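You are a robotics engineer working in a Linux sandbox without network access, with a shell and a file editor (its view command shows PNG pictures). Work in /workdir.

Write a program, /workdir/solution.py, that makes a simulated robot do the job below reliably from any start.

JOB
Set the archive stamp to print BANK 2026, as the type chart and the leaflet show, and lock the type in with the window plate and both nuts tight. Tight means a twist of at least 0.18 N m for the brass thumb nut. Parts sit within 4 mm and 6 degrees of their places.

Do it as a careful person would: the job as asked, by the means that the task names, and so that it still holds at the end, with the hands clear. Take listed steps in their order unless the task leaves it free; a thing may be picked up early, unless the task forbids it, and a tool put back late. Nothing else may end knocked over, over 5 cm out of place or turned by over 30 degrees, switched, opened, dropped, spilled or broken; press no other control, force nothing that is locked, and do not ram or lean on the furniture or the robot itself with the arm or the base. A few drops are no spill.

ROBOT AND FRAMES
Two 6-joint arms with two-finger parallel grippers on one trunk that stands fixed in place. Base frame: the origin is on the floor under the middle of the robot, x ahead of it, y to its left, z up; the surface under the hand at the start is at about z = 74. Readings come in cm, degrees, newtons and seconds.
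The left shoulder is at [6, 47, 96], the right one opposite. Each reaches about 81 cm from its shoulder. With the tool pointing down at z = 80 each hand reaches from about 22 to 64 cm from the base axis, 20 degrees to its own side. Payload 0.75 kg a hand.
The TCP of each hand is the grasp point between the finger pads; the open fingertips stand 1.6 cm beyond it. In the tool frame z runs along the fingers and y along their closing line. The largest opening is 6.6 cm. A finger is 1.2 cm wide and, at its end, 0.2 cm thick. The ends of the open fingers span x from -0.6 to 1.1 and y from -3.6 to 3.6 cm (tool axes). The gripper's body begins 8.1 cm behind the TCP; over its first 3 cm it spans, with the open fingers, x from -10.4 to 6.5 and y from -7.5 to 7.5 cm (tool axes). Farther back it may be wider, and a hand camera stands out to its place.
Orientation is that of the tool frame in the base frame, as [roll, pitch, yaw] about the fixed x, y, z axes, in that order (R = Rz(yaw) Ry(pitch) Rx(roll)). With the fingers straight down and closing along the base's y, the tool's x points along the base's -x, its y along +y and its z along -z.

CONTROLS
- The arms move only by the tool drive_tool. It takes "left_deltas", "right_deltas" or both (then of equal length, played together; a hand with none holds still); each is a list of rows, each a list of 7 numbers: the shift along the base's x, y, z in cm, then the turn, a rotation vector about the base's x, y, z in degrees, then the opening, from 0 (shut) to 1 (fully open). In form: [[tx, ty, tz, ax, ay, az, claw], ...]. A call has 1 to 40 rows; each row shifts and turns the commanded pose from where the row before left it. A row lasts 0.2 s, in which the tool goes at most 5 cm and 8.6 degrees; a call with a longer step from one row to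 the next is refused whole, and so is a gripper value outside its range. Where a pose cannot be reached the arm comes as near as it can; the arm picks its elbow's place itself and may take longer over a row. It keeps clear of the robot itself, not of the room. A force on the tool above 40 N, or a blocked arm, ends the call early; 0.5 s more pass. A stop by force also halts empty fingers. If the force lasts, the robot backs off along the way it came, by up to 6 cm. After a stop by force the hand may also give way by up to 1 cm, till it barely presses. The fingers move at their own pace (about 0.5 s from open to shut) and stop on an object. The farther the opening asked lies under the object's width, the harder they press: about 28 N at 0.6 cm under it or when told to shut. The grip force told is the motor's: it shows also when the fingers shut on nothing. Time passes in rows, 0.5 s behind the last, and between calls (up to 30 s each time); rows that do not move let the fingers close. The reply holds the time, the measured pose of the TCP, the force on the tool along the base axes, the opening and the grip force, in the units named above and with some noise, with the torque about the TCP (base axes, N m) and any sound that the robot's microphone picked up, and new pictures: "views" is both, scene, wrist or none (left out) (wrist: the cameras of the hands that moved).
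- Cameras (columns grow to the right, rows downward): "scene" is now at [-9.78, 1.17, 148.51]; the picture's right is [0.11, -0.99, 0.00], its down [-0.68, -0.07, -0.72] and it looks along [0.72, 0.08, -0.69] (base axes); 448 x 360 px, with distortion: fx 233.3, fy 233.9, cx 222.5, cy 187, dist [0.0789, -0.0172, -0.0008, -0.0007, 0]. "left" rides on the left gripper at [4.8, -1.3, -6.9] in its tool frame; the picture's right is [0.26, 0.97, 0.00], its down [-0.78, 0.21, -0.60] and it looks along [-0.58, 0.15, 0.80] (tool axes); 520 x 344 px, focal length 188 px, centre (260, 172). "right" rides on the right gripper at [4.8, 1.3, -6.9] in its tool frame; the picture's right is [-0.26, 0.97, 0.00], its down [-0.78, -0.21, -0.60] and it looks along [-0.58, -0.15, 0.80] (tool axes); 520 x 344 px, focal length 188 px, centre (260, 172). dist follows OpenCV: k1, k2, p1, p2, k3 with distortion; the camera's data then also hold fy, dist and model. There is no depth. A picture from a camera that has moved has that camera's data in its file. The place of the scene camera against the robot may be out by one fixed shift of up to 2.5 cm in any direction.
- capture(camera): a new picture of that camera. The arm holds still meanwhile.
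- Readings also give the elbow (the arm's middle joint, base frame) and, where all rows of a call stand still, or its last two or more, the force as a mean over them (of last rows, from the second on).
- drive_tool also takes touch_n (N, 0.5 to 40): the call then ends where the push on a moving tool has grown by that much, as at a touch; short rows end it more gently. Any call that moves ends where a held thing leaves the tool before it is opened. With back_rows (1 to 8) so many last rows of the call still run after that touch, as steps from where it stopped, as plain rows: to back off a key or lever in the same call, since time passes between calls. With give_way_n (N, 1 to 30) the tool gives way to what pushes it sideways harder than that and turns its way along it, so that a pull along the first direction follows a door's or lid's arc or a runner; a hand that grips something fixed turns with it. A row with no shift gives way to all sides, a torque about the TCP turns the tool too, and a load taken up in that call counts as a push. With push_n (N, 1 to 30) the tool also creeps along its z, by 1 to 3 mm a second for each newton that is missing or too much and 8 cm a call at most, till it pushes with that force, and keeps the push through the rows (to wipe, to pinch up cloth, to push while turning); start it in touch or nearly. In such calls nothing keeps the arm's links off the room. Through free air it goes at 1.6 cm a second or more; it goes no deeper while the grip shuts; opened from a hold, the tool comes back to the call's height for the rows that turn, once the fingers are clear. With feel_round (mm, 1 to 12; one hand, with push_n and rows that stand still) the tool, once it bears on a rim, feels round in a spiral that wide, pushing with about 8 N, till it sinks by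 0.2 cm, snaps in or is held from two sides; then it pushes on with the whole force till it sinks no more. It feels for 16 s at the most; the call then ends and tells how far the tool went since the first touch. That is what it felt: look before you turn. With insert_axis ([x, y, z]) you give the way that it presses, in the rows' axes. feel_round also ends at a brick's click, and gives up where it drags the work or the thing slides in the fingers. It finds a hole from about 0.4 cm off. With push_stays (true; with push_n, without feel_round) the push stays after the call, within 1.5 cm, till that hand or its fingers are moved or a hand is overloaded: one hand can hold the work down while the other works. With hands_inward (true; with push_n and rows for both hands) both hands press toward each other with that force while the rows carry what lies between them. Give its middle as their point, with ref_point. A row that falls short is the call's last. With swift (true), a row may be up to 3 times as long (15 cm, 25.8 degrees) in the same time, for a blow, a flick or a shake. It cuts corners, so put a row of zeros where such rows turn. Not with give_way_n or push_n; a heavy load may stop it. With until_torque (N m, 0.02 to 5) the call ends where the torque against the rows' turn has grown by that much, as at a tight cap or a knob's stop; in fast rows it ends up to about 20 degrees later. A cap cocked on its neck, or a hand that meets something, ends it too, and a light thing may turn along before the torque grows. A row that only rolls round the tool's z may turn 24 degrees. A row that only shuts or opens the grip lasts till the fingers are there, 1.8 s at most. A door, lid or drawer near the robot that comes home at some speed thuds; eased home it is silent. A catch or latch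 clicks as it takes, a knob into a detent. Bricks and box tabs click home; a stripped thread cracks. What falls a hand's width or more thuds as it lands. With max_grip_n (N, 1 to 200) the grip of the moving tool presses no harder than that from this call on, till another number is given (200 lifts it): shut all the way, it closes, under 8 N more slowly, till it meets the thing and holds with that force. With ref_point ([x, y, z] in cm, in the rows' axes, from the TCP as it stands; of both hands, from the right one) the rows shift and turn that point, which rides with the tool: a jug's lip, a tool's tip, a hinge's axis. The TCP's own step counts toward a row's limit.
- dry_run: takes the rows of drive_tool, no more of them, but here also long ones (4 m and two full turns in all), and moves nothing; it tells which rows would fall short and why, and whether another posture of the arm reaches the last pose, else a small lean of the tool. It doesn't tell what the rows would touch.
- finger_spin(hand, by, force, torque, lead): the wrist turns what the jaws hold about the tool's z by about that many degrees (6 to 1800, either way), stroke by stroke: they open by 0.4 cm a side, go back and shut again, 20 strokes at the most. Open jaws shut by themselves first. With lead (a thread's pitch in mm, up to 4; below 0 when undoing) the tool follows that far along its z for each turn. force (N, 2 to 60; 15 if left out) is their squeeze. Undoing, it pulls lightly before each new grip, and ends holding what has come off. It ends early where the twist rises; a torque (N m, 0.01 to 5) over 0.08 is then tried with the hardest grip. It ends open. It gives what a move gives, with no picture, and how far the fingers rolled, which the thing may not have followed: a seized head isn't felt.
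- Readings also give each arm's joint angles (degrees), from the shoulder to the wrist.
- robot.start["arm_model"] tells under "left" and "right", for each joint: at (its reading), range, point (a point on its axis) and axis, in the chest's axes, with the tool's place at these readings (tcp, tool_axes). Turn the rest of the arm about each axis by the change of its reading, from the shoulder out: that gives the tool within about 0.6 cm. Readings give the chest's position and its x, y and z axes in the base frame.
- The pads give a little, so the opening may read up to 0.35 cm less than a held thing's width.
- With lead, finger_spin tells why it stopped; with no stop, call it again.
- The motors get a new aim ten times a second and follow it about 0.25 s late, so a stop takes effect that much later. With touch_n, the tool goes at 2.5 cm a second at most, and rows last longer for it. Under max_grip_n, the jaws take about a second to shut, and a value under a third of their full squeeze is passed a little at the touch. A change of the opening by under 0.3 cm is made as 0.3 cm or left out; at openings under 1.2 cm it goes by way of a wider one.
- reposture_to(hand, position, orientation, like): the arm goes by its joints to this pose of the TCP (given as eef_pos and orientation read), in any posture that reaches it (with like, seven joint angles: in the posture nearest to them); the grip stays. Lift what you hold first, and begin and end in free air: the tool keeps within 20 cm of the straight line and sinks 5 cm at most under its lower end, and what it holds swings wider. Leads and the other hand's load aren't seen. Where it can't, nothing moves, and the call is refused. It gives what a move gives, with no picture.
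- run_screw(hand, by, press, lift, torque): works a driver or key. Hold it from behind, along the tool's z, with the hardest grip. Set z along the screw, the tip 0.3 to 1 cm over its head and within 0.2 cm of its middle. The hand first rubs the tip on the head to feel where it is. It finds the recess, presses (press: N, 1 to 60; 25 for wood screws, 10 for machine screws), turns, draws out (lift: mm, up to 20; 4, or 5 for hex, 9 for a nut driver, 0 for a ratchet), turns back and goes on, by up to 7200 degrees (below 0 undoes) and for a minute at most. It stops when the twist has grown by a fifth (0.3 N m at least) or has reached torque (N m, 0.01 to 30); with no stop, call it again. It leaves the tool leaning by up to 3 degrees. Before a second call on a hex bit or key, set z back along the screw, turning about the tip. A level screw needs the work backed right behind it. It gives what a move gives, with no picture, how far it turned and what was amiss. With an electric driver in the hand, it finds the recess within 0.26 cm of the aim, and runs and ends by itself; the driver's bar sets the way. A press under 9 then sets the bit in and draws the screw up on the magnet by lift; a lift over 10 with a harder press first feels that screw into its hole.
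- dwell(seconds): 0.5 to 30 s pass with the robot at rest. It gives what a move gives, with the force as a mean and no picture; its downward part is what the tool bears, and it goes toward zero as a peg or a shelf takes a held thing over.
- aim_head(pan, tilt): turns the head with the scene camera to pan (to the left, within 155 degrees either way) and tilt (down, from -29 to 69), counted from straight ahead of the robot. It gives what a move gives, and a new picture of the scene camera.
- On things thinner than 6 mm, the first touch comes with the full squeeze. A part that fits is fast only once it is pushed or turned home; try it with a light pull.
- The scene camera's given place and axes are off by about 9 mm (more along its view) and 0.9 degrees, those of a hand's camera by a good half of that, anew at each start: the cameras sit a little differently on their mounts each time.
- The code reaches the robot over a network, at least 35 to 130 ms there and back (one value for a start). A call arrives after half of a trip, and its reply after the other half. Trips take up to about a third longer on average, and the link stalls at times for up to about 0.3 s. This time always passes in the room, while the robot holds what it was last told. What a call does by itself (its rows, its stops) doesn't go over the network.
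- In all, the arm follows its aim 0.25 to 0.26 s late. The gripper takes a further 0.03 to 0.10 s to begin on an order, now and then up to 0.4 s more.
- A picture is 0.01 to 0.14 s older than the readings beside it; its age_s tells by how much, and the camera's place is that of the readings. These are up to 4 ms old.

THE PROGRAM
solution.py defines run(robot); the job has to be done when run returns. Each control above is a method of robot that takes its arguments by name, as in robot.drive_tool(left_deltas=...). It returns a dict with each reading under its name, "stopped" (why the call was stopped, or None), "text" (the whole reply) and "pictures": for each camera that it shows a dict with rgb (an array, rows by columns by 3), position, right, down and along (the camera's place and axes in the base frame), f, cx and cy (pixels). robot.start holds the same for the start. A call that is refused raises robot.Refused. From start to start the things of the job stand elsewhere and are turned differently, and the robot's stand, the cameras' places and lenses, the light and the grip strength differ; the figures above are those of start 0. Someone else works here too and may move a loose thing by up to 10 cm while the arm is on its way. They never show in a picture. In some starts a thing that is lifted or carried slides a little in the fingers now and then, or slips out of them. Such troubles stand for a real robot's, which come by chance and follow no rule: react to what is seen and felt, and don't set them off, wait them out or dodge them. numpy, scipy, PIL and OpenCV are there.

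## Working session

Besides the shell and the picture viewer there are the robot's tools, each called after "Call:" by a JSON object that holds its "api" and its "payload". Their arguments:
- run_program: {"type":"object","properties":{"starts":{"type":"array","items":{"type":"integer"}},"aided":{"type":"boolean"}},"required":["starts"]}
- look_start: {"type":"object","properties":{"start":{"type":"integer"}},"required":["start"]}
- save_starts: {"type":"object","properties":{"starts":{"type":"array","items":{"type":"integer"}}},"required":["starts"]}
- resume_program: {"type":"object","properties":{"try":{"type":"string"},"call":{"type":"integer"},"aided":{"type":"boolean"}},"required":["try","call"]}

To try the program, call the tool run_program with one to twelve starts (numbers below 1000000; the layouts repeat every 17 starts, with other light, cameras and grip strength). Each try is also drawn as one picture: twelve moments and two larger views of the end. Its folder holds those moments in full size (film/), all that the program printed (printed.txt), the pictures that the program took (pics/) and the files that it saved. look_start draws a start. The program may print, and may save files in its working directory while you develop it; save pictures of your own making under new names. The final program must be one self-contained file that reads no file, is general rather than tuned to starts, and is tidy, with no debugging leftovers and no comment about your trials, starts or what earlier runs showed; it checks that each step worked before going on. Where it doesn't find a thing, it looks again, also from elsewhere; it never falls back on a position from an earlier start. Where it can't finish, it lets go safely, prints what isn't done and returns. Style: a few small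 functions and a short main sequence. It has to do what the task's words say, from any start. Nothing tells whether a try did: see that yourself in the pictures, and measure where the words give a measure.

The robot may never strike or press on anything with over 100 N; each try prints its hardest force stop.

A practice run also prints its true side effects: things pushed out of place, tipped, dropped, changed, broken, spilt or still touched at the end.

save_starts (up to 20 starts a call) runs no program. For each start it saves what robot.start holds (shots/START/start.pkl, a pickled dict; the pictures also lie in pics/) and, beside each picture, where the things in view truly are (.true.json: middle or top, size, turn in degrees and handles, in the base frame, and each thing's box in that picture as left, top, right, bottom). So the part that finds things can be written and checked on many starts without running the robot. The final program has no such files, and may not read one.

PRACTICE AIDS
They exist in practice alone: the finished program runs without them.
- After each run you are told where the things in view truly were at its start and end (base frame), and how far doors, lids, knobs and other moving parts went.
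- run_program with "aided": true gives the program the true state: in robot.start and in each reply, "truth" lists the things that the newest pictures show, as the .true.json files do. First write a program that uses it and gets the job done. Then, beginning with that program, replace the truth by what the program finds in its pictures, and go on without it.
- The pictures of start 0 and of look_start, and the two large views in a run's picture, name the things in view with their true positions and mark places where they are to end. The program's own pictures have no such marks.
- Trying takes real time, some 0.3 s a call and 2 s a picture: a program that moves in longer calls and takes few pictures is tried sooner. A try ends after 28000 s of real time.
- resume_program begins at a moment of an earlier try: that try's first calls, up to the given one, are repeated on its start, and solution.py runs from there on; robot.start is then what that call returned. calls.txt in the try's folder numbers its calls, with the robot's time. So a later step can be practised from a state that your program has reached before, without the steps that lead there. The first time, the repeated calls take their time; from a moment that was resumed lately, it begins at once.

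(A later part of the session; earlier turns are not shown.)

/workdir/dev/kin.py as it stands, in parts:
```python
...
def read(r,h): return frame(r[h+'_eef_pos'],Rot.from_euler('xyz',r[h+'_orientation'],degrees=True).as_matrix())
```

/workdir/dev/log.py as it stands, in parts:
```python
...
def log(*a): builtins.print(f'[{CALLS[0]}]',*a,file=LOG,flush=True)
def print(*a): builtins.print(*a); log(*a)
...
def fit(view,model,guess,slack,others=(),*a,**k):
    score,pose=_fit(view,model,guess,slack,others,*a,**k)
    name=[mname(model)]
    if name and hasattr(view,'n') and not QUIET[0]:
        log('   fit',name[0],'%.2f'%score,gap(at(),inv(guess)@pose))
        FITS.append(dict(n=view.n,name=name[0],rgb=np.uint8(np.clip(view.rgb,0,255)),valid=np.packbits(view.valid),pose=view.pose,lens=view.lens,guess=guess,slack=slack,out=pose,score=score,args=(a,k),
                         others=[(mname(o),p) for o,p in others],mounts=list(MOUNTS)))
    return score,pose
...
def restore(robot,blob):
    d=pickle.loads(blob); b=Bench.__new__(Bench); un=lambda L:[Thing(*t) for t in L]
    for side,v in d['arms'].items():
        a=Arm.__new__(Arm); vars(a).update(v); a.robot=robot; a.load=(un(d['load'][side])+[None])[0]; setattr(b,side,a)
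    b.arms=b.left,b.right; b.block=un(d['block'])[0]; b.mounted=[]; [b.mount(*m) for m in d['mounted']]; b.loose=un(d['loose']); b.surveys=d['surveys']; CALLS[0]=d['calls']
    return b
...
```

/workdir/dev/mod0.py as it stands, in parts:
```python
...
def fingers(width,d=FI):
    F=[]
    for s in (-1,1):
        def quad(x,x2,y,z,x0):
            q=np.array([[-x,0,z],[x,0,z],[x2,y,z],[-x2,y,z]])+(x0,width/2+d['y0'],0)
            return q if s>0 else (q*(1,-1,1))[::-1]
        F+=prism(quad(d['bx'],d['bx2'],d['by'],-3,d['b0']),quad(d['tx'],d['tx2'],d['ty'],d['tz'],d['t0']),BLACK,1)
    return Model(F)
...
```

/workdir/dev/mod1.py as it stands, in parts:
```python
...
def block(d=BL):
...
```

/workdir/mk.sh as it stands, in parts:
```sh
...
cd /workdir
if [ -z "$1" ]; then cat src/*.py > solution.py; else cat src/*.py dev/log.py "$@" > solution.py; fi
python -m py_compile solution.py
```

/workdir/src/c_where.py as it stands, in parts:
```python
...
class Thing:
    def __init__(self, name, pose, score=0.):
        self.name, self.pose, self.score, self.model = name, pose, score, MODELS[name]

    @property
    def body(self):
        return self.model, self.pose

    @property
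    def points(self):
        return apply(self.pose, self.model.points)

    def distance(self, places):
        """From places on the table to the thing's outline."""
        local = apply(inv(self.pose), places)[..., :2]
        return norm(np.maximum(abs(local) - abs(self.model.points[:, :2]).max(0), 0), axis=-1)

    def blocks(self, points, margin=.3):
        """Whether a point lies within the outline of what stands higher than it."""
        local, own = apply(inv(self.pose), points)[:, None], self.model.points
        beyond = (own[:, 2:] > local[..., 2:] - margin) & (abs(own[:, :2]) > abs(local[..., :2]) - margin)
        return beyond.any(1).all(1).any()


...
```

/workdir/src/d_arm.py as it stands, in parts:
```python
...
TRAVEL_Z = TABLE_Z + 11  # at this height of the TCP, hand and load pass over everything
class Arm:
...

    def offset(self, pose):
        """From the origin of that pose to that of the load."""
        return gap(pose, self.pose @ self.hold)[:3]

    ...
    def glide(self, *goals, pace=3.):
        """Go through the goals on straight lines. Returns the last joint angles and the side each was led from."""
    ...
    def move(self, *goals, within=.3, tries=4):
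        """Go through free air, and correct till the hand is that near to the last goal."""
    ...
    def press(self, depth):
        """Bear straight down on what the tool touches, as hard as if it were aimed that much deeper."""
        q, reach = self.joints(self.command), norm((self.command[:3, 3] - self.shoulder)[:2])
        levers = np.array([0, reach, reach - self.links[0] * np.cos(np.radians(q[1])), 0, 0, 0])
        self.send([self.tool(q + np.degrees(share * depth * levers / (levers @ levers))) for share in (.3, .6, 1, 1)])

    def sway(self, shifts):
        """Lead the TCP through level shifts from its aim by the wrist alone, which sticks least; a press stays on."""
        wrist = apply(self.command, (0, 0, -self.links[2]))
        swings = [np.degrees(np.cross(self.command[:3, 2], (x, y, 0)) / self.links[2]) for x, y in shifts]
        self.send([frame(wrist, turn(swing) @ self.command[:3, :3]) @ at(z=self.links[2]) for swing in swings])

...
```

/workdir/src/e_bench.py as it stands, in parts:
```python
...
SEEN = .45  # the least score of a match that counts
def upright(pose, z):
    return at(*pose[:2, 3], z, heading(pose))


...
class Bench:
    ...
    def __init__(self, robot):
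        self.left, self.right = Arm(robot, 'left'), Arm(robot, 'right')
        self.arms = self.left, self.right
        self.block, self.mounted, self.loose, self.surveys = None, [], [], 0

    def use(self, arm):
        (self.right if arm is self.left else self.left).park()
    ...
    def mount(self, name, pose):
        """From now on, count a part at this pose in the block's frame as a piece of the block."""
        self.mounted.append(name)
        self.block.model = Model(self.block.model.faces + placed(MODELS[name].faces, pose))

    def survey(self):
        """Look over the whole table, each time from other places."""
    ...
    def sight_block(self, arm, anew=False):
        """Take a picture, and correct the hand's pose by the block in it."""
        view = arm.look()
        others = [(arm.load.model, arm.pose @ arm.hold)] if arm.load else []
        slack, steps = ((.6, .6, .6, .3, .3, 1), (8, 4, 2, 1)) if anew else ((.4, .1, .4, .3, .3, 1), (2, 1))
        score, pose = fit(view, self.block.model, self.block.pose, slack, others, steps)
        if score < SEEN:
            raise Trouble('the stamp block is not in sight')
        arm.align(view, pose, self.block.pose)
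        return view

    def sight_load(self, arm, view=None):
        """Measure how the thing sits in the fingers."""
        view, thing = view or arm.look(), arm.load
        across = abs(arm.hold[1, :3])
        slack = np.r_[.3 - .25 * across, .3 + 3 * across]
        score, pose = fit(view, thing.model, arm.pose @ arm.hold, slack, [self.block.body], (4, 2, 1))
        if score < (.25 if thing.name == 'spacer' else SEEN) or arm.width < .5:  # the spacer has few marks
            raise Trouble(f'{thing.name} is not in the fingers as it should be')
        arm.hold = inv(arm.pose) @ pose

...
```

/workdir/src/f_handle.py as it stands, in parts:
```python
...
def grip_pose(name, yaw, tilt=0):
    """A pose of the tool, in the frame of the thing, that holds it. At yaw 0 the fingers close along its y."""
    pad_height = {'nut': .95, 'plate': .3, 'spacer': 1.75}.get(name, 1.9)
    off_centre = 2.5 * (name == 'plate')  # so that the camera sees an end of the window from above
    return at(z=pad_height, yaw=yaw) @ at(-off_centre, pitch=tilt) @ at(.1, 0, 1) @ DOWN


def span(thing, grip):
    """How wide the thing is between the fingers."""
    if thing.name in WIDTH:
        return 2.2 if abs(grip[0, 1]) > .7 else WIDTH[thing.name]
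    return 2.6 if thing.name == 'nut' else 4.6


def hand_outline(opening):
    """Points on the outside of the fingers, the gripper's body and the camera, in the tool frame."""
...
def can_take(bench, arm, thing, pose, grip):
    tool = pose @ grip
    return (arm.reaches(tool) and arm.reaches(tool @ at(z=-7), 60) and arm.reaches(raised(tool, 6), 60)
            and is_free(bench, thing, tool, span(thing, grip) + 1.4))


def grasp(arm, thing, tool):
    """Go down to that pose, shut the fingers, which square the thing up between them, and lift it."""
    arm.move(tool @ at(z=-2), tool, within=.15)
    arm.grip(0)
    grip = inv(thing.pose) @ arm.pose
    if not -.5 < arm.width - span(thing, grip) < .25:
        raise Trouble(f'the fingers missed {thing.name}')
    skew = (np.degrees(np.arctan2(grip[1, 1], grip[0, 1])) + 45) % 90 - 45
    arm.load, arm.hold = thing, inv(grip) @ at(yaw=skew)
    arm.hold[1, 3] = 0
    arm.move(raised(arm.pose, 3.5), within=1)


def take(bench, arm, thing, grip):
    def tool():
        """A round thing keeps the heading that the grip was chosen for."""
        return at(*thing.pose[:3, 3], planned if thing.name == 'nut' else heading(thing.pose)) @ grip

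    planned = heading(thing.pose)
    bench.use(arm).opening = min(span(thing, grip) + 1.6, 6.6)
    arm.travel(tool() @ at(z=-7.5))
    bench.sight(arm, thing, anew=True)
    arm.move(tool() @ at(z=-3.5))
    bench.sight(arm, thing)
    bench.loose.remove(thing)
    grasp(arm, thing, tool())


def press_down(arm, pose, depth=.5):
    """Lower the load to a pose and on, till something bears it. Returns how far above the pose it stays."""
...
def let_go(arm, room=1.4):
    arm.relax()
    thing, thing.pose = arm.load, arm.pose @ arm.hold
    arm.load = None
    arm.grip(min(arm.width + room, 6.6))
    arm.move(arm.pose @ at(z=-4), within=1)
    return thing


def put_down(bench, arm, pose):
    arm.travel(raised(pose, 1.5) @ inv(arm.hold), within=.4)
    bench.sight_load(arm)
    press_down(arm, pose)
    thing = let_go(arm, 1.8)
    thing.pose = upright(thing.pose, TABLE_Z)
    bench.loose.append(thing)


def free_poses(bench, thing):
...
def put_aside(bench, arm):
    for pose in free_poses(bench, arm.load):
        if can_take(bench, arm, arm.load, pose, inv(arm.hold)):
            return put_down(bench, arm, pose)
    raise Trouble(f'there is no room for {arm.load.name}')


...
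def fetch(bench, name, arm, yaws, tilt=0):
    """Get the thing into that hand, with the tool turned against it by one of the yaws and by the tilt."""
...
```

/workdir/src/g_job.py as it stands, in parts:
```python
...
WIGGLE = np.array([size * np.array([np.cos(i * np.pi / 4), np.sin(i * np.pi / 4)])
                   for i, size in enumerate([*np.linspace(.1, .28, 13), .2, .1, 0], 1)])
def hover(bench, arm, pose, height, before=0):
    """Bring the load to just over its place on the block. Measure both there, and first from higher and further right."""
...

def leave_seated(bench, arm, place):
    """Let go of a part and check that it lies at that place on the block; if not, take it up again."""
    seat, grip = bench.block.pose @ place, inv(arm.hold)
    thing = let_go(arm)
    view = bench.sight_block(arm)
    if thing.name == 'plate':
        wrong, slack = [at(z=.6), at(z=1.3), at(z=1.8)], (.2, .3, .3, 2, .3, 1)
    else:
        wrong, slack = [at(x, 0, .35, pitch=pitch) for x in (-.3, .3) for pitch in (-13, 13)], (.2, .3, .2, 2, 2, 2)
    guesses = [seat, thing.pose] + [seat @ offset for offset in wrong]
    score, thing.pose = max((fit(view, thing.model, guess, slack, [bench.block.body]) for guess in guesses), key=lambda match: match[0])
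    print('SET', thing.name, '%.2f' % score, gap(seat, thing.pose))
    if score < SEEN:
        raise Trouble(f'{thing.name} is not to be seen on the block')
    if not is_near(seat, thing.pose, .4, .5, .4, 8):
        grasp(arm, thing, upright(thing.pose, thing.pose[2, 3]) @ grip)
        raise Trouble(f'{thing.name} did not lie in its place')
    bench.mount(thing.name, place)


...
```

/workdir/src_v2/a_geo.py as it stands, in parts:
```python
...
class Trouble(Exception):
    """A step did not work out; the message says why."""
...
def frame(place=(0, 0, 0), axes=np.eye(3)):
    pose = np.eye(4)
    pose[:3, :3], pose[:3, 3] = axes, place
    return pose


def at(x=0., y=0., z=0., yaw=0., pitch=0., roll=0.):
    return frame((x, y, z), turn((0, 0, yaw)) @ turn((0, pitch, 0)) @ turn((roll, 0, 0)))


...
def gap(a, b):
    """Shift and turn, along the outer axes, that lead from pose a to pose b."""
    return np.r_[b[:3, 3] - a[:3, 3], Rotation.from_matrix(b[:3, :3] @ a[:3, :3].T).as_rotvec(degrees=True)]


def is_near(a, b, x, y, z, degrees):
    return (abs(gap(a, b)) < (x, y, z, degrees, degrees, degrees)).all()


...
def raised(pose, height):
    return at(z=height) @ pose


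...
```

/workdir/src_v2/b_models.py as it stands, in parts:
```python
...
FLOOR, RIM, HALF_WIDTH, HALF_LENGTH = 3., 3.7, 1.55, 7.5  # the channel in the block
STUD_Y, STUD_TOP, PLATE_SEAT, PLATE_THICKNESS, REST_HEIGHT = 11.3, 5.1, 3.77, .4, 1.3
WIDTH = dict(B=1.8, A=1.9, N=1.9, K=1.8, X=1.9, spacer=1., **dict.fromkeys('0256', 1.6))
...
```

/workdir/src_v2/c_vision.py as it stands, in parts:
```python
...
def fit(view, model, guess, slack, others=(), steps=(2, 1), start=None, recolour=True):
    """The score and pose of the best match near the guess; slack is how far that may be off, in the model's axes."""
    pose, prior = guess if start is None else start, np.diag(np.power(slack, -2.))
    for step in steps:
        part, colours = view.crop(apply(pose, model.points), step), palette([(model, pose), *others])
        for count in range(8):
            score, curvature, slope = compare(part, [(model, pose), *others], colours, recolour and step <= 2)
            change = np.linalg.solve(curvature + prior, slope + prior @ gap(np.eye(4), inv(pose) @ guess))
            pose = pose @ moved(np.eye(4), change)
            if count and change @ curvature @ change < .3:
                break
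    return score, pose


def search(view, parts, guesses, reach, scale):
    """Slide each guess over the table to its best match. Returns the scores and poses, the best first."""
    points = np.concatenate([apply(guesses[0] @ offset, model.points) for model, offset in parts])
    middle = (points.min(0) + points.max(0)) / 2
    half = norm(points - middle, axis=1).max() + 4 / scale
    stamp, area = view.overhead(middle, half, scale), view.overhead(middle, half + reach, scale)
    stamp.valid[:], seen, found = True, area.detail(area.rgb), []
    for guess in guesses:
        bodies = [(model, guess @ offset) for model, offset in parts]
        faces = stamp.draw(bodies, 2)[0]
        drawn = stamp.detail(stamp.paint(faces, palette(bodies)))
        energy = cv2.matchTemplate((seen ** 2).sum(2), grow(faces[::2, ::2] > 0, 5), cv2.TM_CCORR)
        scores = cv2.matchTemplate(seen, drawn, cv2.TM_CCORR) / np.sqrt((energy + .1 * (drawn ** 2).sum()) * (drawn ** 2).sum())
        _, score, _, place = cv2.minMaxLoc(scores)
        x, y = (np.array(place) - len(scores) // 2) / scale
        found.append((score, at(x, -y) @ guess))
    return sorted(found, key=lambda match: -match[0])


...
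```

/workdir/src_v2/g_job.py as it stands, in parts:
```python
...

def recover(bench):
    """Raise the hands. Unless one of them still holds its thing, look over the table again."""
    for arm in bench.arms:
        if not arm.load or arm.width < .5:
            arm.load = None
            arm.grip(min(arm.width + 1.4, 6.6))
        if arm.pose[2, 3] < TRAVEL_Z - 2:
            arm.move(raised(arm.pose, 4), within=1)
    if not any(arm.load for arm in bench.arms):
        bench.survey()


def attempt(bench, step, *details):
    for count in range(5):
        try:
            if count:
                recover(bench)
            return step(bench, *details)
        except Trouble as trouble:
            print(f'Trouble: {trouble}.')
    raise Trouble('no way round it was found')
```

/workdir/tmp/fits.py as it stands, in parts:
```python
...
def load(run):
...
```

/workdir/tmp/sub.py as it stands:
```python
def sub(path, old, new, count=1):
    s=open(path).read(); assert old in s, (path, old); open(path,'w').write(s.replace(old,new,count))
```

```bash
cd /workdir && cp -r src src_v3 && cat > tmp/p1.py <<'EOF'
import sys; sys.path.insert(0,'tmp')
from sub import sub
sub('src/c_vision.py','''def search(view, parts''','''def best(matches):
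    return max(matches, key=lambda match: match[0])


def search(view, parts''')
sub('src/e_bench.py','''        slack, steps = ((.6, .6, .6, .3, .3, 1), (8, 4, 2, 1)) if anew else ((.4, .1, .4, .3, .3, 1), (2, 1))
        score, pose = fit(view, self.block.model, self.block.pose, slack, others, steps)
''','''        slack = (.6, .6, .6, .3, .3, 1) if anew else (.4, .1, .2, .3, .3, .7)
        starts = [((8, 4, 2, 1), 0), ((4, 2, 1), 0)] + [((2, 1), x) for x in (-.5, -.25, 0, .25, .5) if not anew]
        score, pose = best(fit(view, self.block.model, self.block.pose, slack, others, steps, self.block.pose @ at(x))
                           for steps, x in starts)
''')
sub('src/e_bench.py','''        slack = np.r_[.3 - .25 * across, .3 + 3 * across]
        score, pose = fit(view, thing.model, arm.pose @ arm.hold, slack, [self.block.body], (4, 2, 1))
        if score < (.25 if thing.name == 'spacer' else SEEN) or arm.width < .5:  # the spacer has few marks
''','''        slack, least = np.r_[.3 - .25 * across, .3 + 3 * across], SEEN
        if thing.name == 'spacer':  # it is dim between the fingers and shows little more than its outline
            slack, least = (.01, .1, .01, .1, .1, .1), .1
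        score, pose = fit(view, thing.model, arm.pose @ arm.hold, slack, [self.block.body], (4, 2, 1))
        if score < least or not arm.holds:
''')
sub('src/e_bench.py','''        self.block, self.mounted, self.loose, self.surveys = None, [], [], 0
''','''        self.block, self.mounted, self.loose, self.surveys = None, [], [], 0
        self.released = None  # a part that was let go on the block and has not been checked yet
''')
sub('src/d_arm.py','''    def offset(self, pose):''','''    @property
    def holds(self):
        """Whether the fingers are as far apart as the load is wide."""
        return bool(self.load) and -.5 < self.width - self.load.span(inv(self.hold)) < .25

    def offset(self, pose):''')
sub('src/c_where.py','''    def distance(self, places):''','''    def span(self, grip):
        """How wide the thing is between the fingers of a tool at that pose in its frame."""
        if self.name in WIDTH:
            return 2.2 if abs(grip[0, 1]) > .7 else WIDTH[self.name]
        return 2.6 if self.name == 'nut' else 4.6

    def distance(self, places):''')
sub('src/f_handle.py','''def span(thing, grip):
    """How wide the thing is between the fingers."""
    if thing.name in WIDTH:
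        return 2.2 if abs(grip[0, 1]) > .7 else WIDTH[thing.name]
    return 2.6 if thing.name == 'nut' else 4.6


''','')
sub('src/f_handle.py','span(thing, grip) + 1.4','thing.span(grip) + 1.4')
sub('src/f_handle.py','span(thing, grip) + 1.6','thing.span(grip) + 1.6')
sub('src/f_handle.py','''    if not -.5 < arm.width - span(thing, grip) < .25:
        raise Trouble(f'the fingers missed {thing.name}')
''','')
sub('src/f_handle.py','''    arm.hold[1, 3] = 0
''','''    arm.hold[1, 3] = 0
    if not arm.holds:
        raise Trouble(f'the fingers missed {thing.name}')
''')
sub('src/f_handle.py',"'spacer': 1.75","'spacer': 1.6")
sub('src/f_handle.py','''    thing, thing.pose = arm.load, arm.pose @ arm.hold
    arm.load = None
    arm.grip(min(arm.width + room, 6.6))
    arm.move(arm.pose @ at(z=-4), within=1)
    return thing
''','''    thing, thing.pose = arm.load, arm.pose @ arm.hold
    arm.load = None
    arm.grip(min(arm.width + room, 6.6))
    return thing
''')
sub('src/f_handle.py','''    bench.loose.append(thing)
''','''    bench.loose.append(thing)
    arm.move(arm.pose @ at(z=-4), within=1)
''')
s=open('src/g_job.py').read()
s=s[:s.index('def leave_seated')]+'''def check_seated(bench, place):
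    """Check that the part just let go lies at that place on the block; if not, take it up again."""
    arm, thing, seat = bench.left, bench.released, bench.block.pose @ place
    grip = type_grip(thing.name)
    arm.move(arm.pose @ at(z=min(arm.pose[2, 3] - (seat @ grip)[2, 3] - 4, 0)), within=1)
    view = bench.sight_block(arm)
    if thing.name == 'plate':
        wrong, slack = [at(z=.6), at(z=1.3), at(z=1.8)], (.2, .3, .3, 2, .3, 1)
    else:
        wrong, slack = [at(x, 0, .35, pitch=pitch) for x in (-.3, .3) for pitch in (-13, 13)], (.2, .3, .2, 2, 2, 2)
    matches = [fit(view, thing.model, guess, slack, [bench.block.body]) for guess in [seat, thing.pose] + [seat @ w for w in wrong]]
    score, thing.pose = best((score + .06 * is_near(seat, pose, .4, .5, .45, 8), pose) for score, pose in matches)
    print('SET', thing.name, '%.2f' % score, gap(seat, thing.pose))
    if score < SEEN:
        bench.released = None
        raise Trouble(f'{thing.name} is not to be seen on the block')
    if not is_near(seat, thing.pose, .4, .5, .45, 8):
        arm.opening = min(thing.span(grip) + 1.4, 6.6)
        grasp(arm, thing, upright(thing.pose, thing.pose[2, 3]) @ grip)
        bench.released = None
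        raise Trouble(f'{thing.name} did not lie in its place')
    bench.released = None
    bench.mount(thing.name, place)


def insert_type(bench, name, start):
    """Dip the front edge of the foot into the channel, draw it against the wall, straighten up and slide it home."""
    arm, depth = bench.left, RIM - FLOOR
    aside = min(.7, HALF_LENGTH - start - WIDTH[name] - .35)

    def piece(x, y, z, tilt):
        return bench.block.pose @ at(x - HALF_WIDTH, start + WIDTH[name] / 2 + y, FLOOR + z, pitch=-tilt, roll=-2) @ at(1.5)

    def lead(x, y, z, tilt):
        """Returns the height that the front edge has got to."""
        arm.glide(piece(x, y, z, tilt) @ inv(arm.hold), pace=.5)
        print('  type', np.array([x, y, z, tilt]), np.array([x, y, z]) + arm.offset(piece(x, y, z, tilt)))
        return z + arm.offset(piece(x, y, z, tilt))[2]

    fetch(bench, name, arm, [-90])
    hover(bench, arm, piece(.4, max(aside, .5), depth, 10), .6, before=3)
    lead(.4, aside, depth + .4, 10)
    touch = lead(.4, aside, -.25, 10)
    lead(-.8, aside, touch - .2, 10)
    lead(-.6, aside, -.25, 0)
    lead(0, -.5, -.1, 0)
    above = press_down(arm, piece(0, -.3, 0, 0))
    print('  above %.2f' % above)
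    if above > .4:
        raise Trouble(f'{name} does not go into the channel')


def set_type(bench, name):
    start = sum(WIDTH[other] for other in bench.mounted) - HALF_LENGTH
    if not bench.released:
        insert_type(bench, name, start)
        bench.released = let_go(bench.left)
    check_seated(bench, at(0, start + WIDTH[name] / 2, FLOOR))


def lower_plate(bench):
    """Hook a corner of the window over the end of the row, draw it against the row, level the plate and press it down."""
    arm, top = bench.left, FLOOR + 2.55 - PLATE_SEAT

    def plate(x, y, z, pitch=0, roll=0):
        return bench.block.pose @ at(x - 1.1, y + HALF_LENGTH, PLATE_SEAT + z, 0, pitch, roll) @ at(1.1, -HALF_LENGTH)

    def lead(*way):
        """Returns where the plate has got to, in the same terms."""
        arm.glide(plate(*way) @ inv(arm.hold), pace=.5)
        print('  plate', np.array(way), gap(plate(0, 0, 0), arm.pose @ arm.hold))
        return way[:3] + arm.offset(plate(*way))

    fetch(bench, 'plate', arm, [-90])
    hover(bench, arm, plate(.35, .3, top, 9, -1.5), .7)
    for pull in (.5, .75, 1):
        touch = lead(.35, .3, top - .4, 9, -1.5)[2]
        hook = lead(.3, -.55, touch - .2, 9, -1.5)[1]
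        for way in ((.3, hook + .1, touch - .2, 9), (-pull, hook + .1, touch - .2, 9), (-.7 * pull, hook + .2, touch - .45)):
            lead(*way)
        if lead(-.1, hook + .3, touch - .75)[2] < touch:
            break
        lead(0, .3, top + .9)
        lead(.35, .3, top + .7, 9, -1.5)
    else:
        raise Trouble('the plate does not go over the type')
    heights = [top]
    for aside in (.55, .55, .3, .8, .55, .05, .8, .3):
        x, y, z = arm.offset(plate(0, 0, 0))
        if z > .95:
            lead(-.1, hook + aside, touch - .4)
            lead(-.05, hook + aside, touch - .75)
        else:
            lead(x, y, max(z - .3, 0))
        arm.press(.8)
        arm.sway(WIGGLE * 1.5)
        heights.append(arm.offset(plate(0, 0, 0))[2])
        print('  wiggled', arm.offset(plate(0, 0, 0)))
        if max(heights[-2:]) < .22:
            return
    raise Trouble('the plate does not go down over the studs')


def set_plate(bench):
    if not bench.released:
        lower_plate(bench)
        bench.released = let_go(bench.left)
    check_seated(bench, at(z=PLATE_SEAT))
'''
s=s.replace('type_grip(thing.name)','grip_pose(thing.name, -90)')
open('src/g_job.py','w').write(s)
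sub('src/i_main.py','''def recover(bench):
    """Raise the hands. Unless one of them still holds its thing, look over the table again."""
    for arm in bench.arms:
        if not arm.load or arm.width < .5:
            arm.load = None
            arm.grip(min(arm.width + 1.4, 6.6))
        if arm.pose[2, 3] < TRAVEL_Z - 2:
            arm.move(raised(arm.pose, 4), within=1)
    if not any(arm.load for arm in bench.arms):
        bench.survey()
''','''def recover(bench, afresh):
    """Raise the hands. Keep what they hold, or put it down to take it afresh; look for what they have lost."""
    for arm in bench.arms:
        if not arm.holds:
            arm.load = None
            arm.grip(min(arm.width + 1.4, 6.6))
        if arm.pose[2, 3] < TRAVEL_Z - 2:
            arm.move(raised(arm.pose, 4), within=1)
    if not bench.released and not any(arm.load for arm in bench.arms):
        bench.survey()
    for arm in bench.arms:
        if afresh and arm.load and arm.load.name != 'plate':
            put_aside(bench, arm)
''')
sub('src/i_main.py','''range(5):''','''range(8):''')
sub('src/i_main.py','''recover(bench)
''','''recover(bench, afresh=count % 3 == 2)
''')
sub('dev/log.py',"b.surveys=d['surveys'];","b.surveys=d['surveys']; b.released=None;")
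EOF
python tmp/p1.py && ./mk.sh dev/r1.py && grep -n "let_go\|span(" src/*.py
```

```text
src/c_where.py:21:    def span(self, grip):
src/d_arm.py:41:        return bool(self.load) and -.5 < self.width - self.load.span(inv(self.hold)) < .25
src/f_handle.py:30:            and is_free(bench, thing, tool, thing.span(grip) + 1.4))
src/f_handle.py:52:    bench.use(arm).opening = min(thing.span(grip) + 1.6, 6.6)
src/f_handle.py:71:def let_go(arm, room=1.4):
src/f_handle.py:83:    thing = let_go(arm, 1.8)
src/g_job.py:36:        arm.opening = min(thing.span(grip) + 1.4, 6.6)
src/g_job.py:75:        bench.released = let_go(bench.left)
src/g_job.py:125:        bench.released = let_go(bench.left)
```

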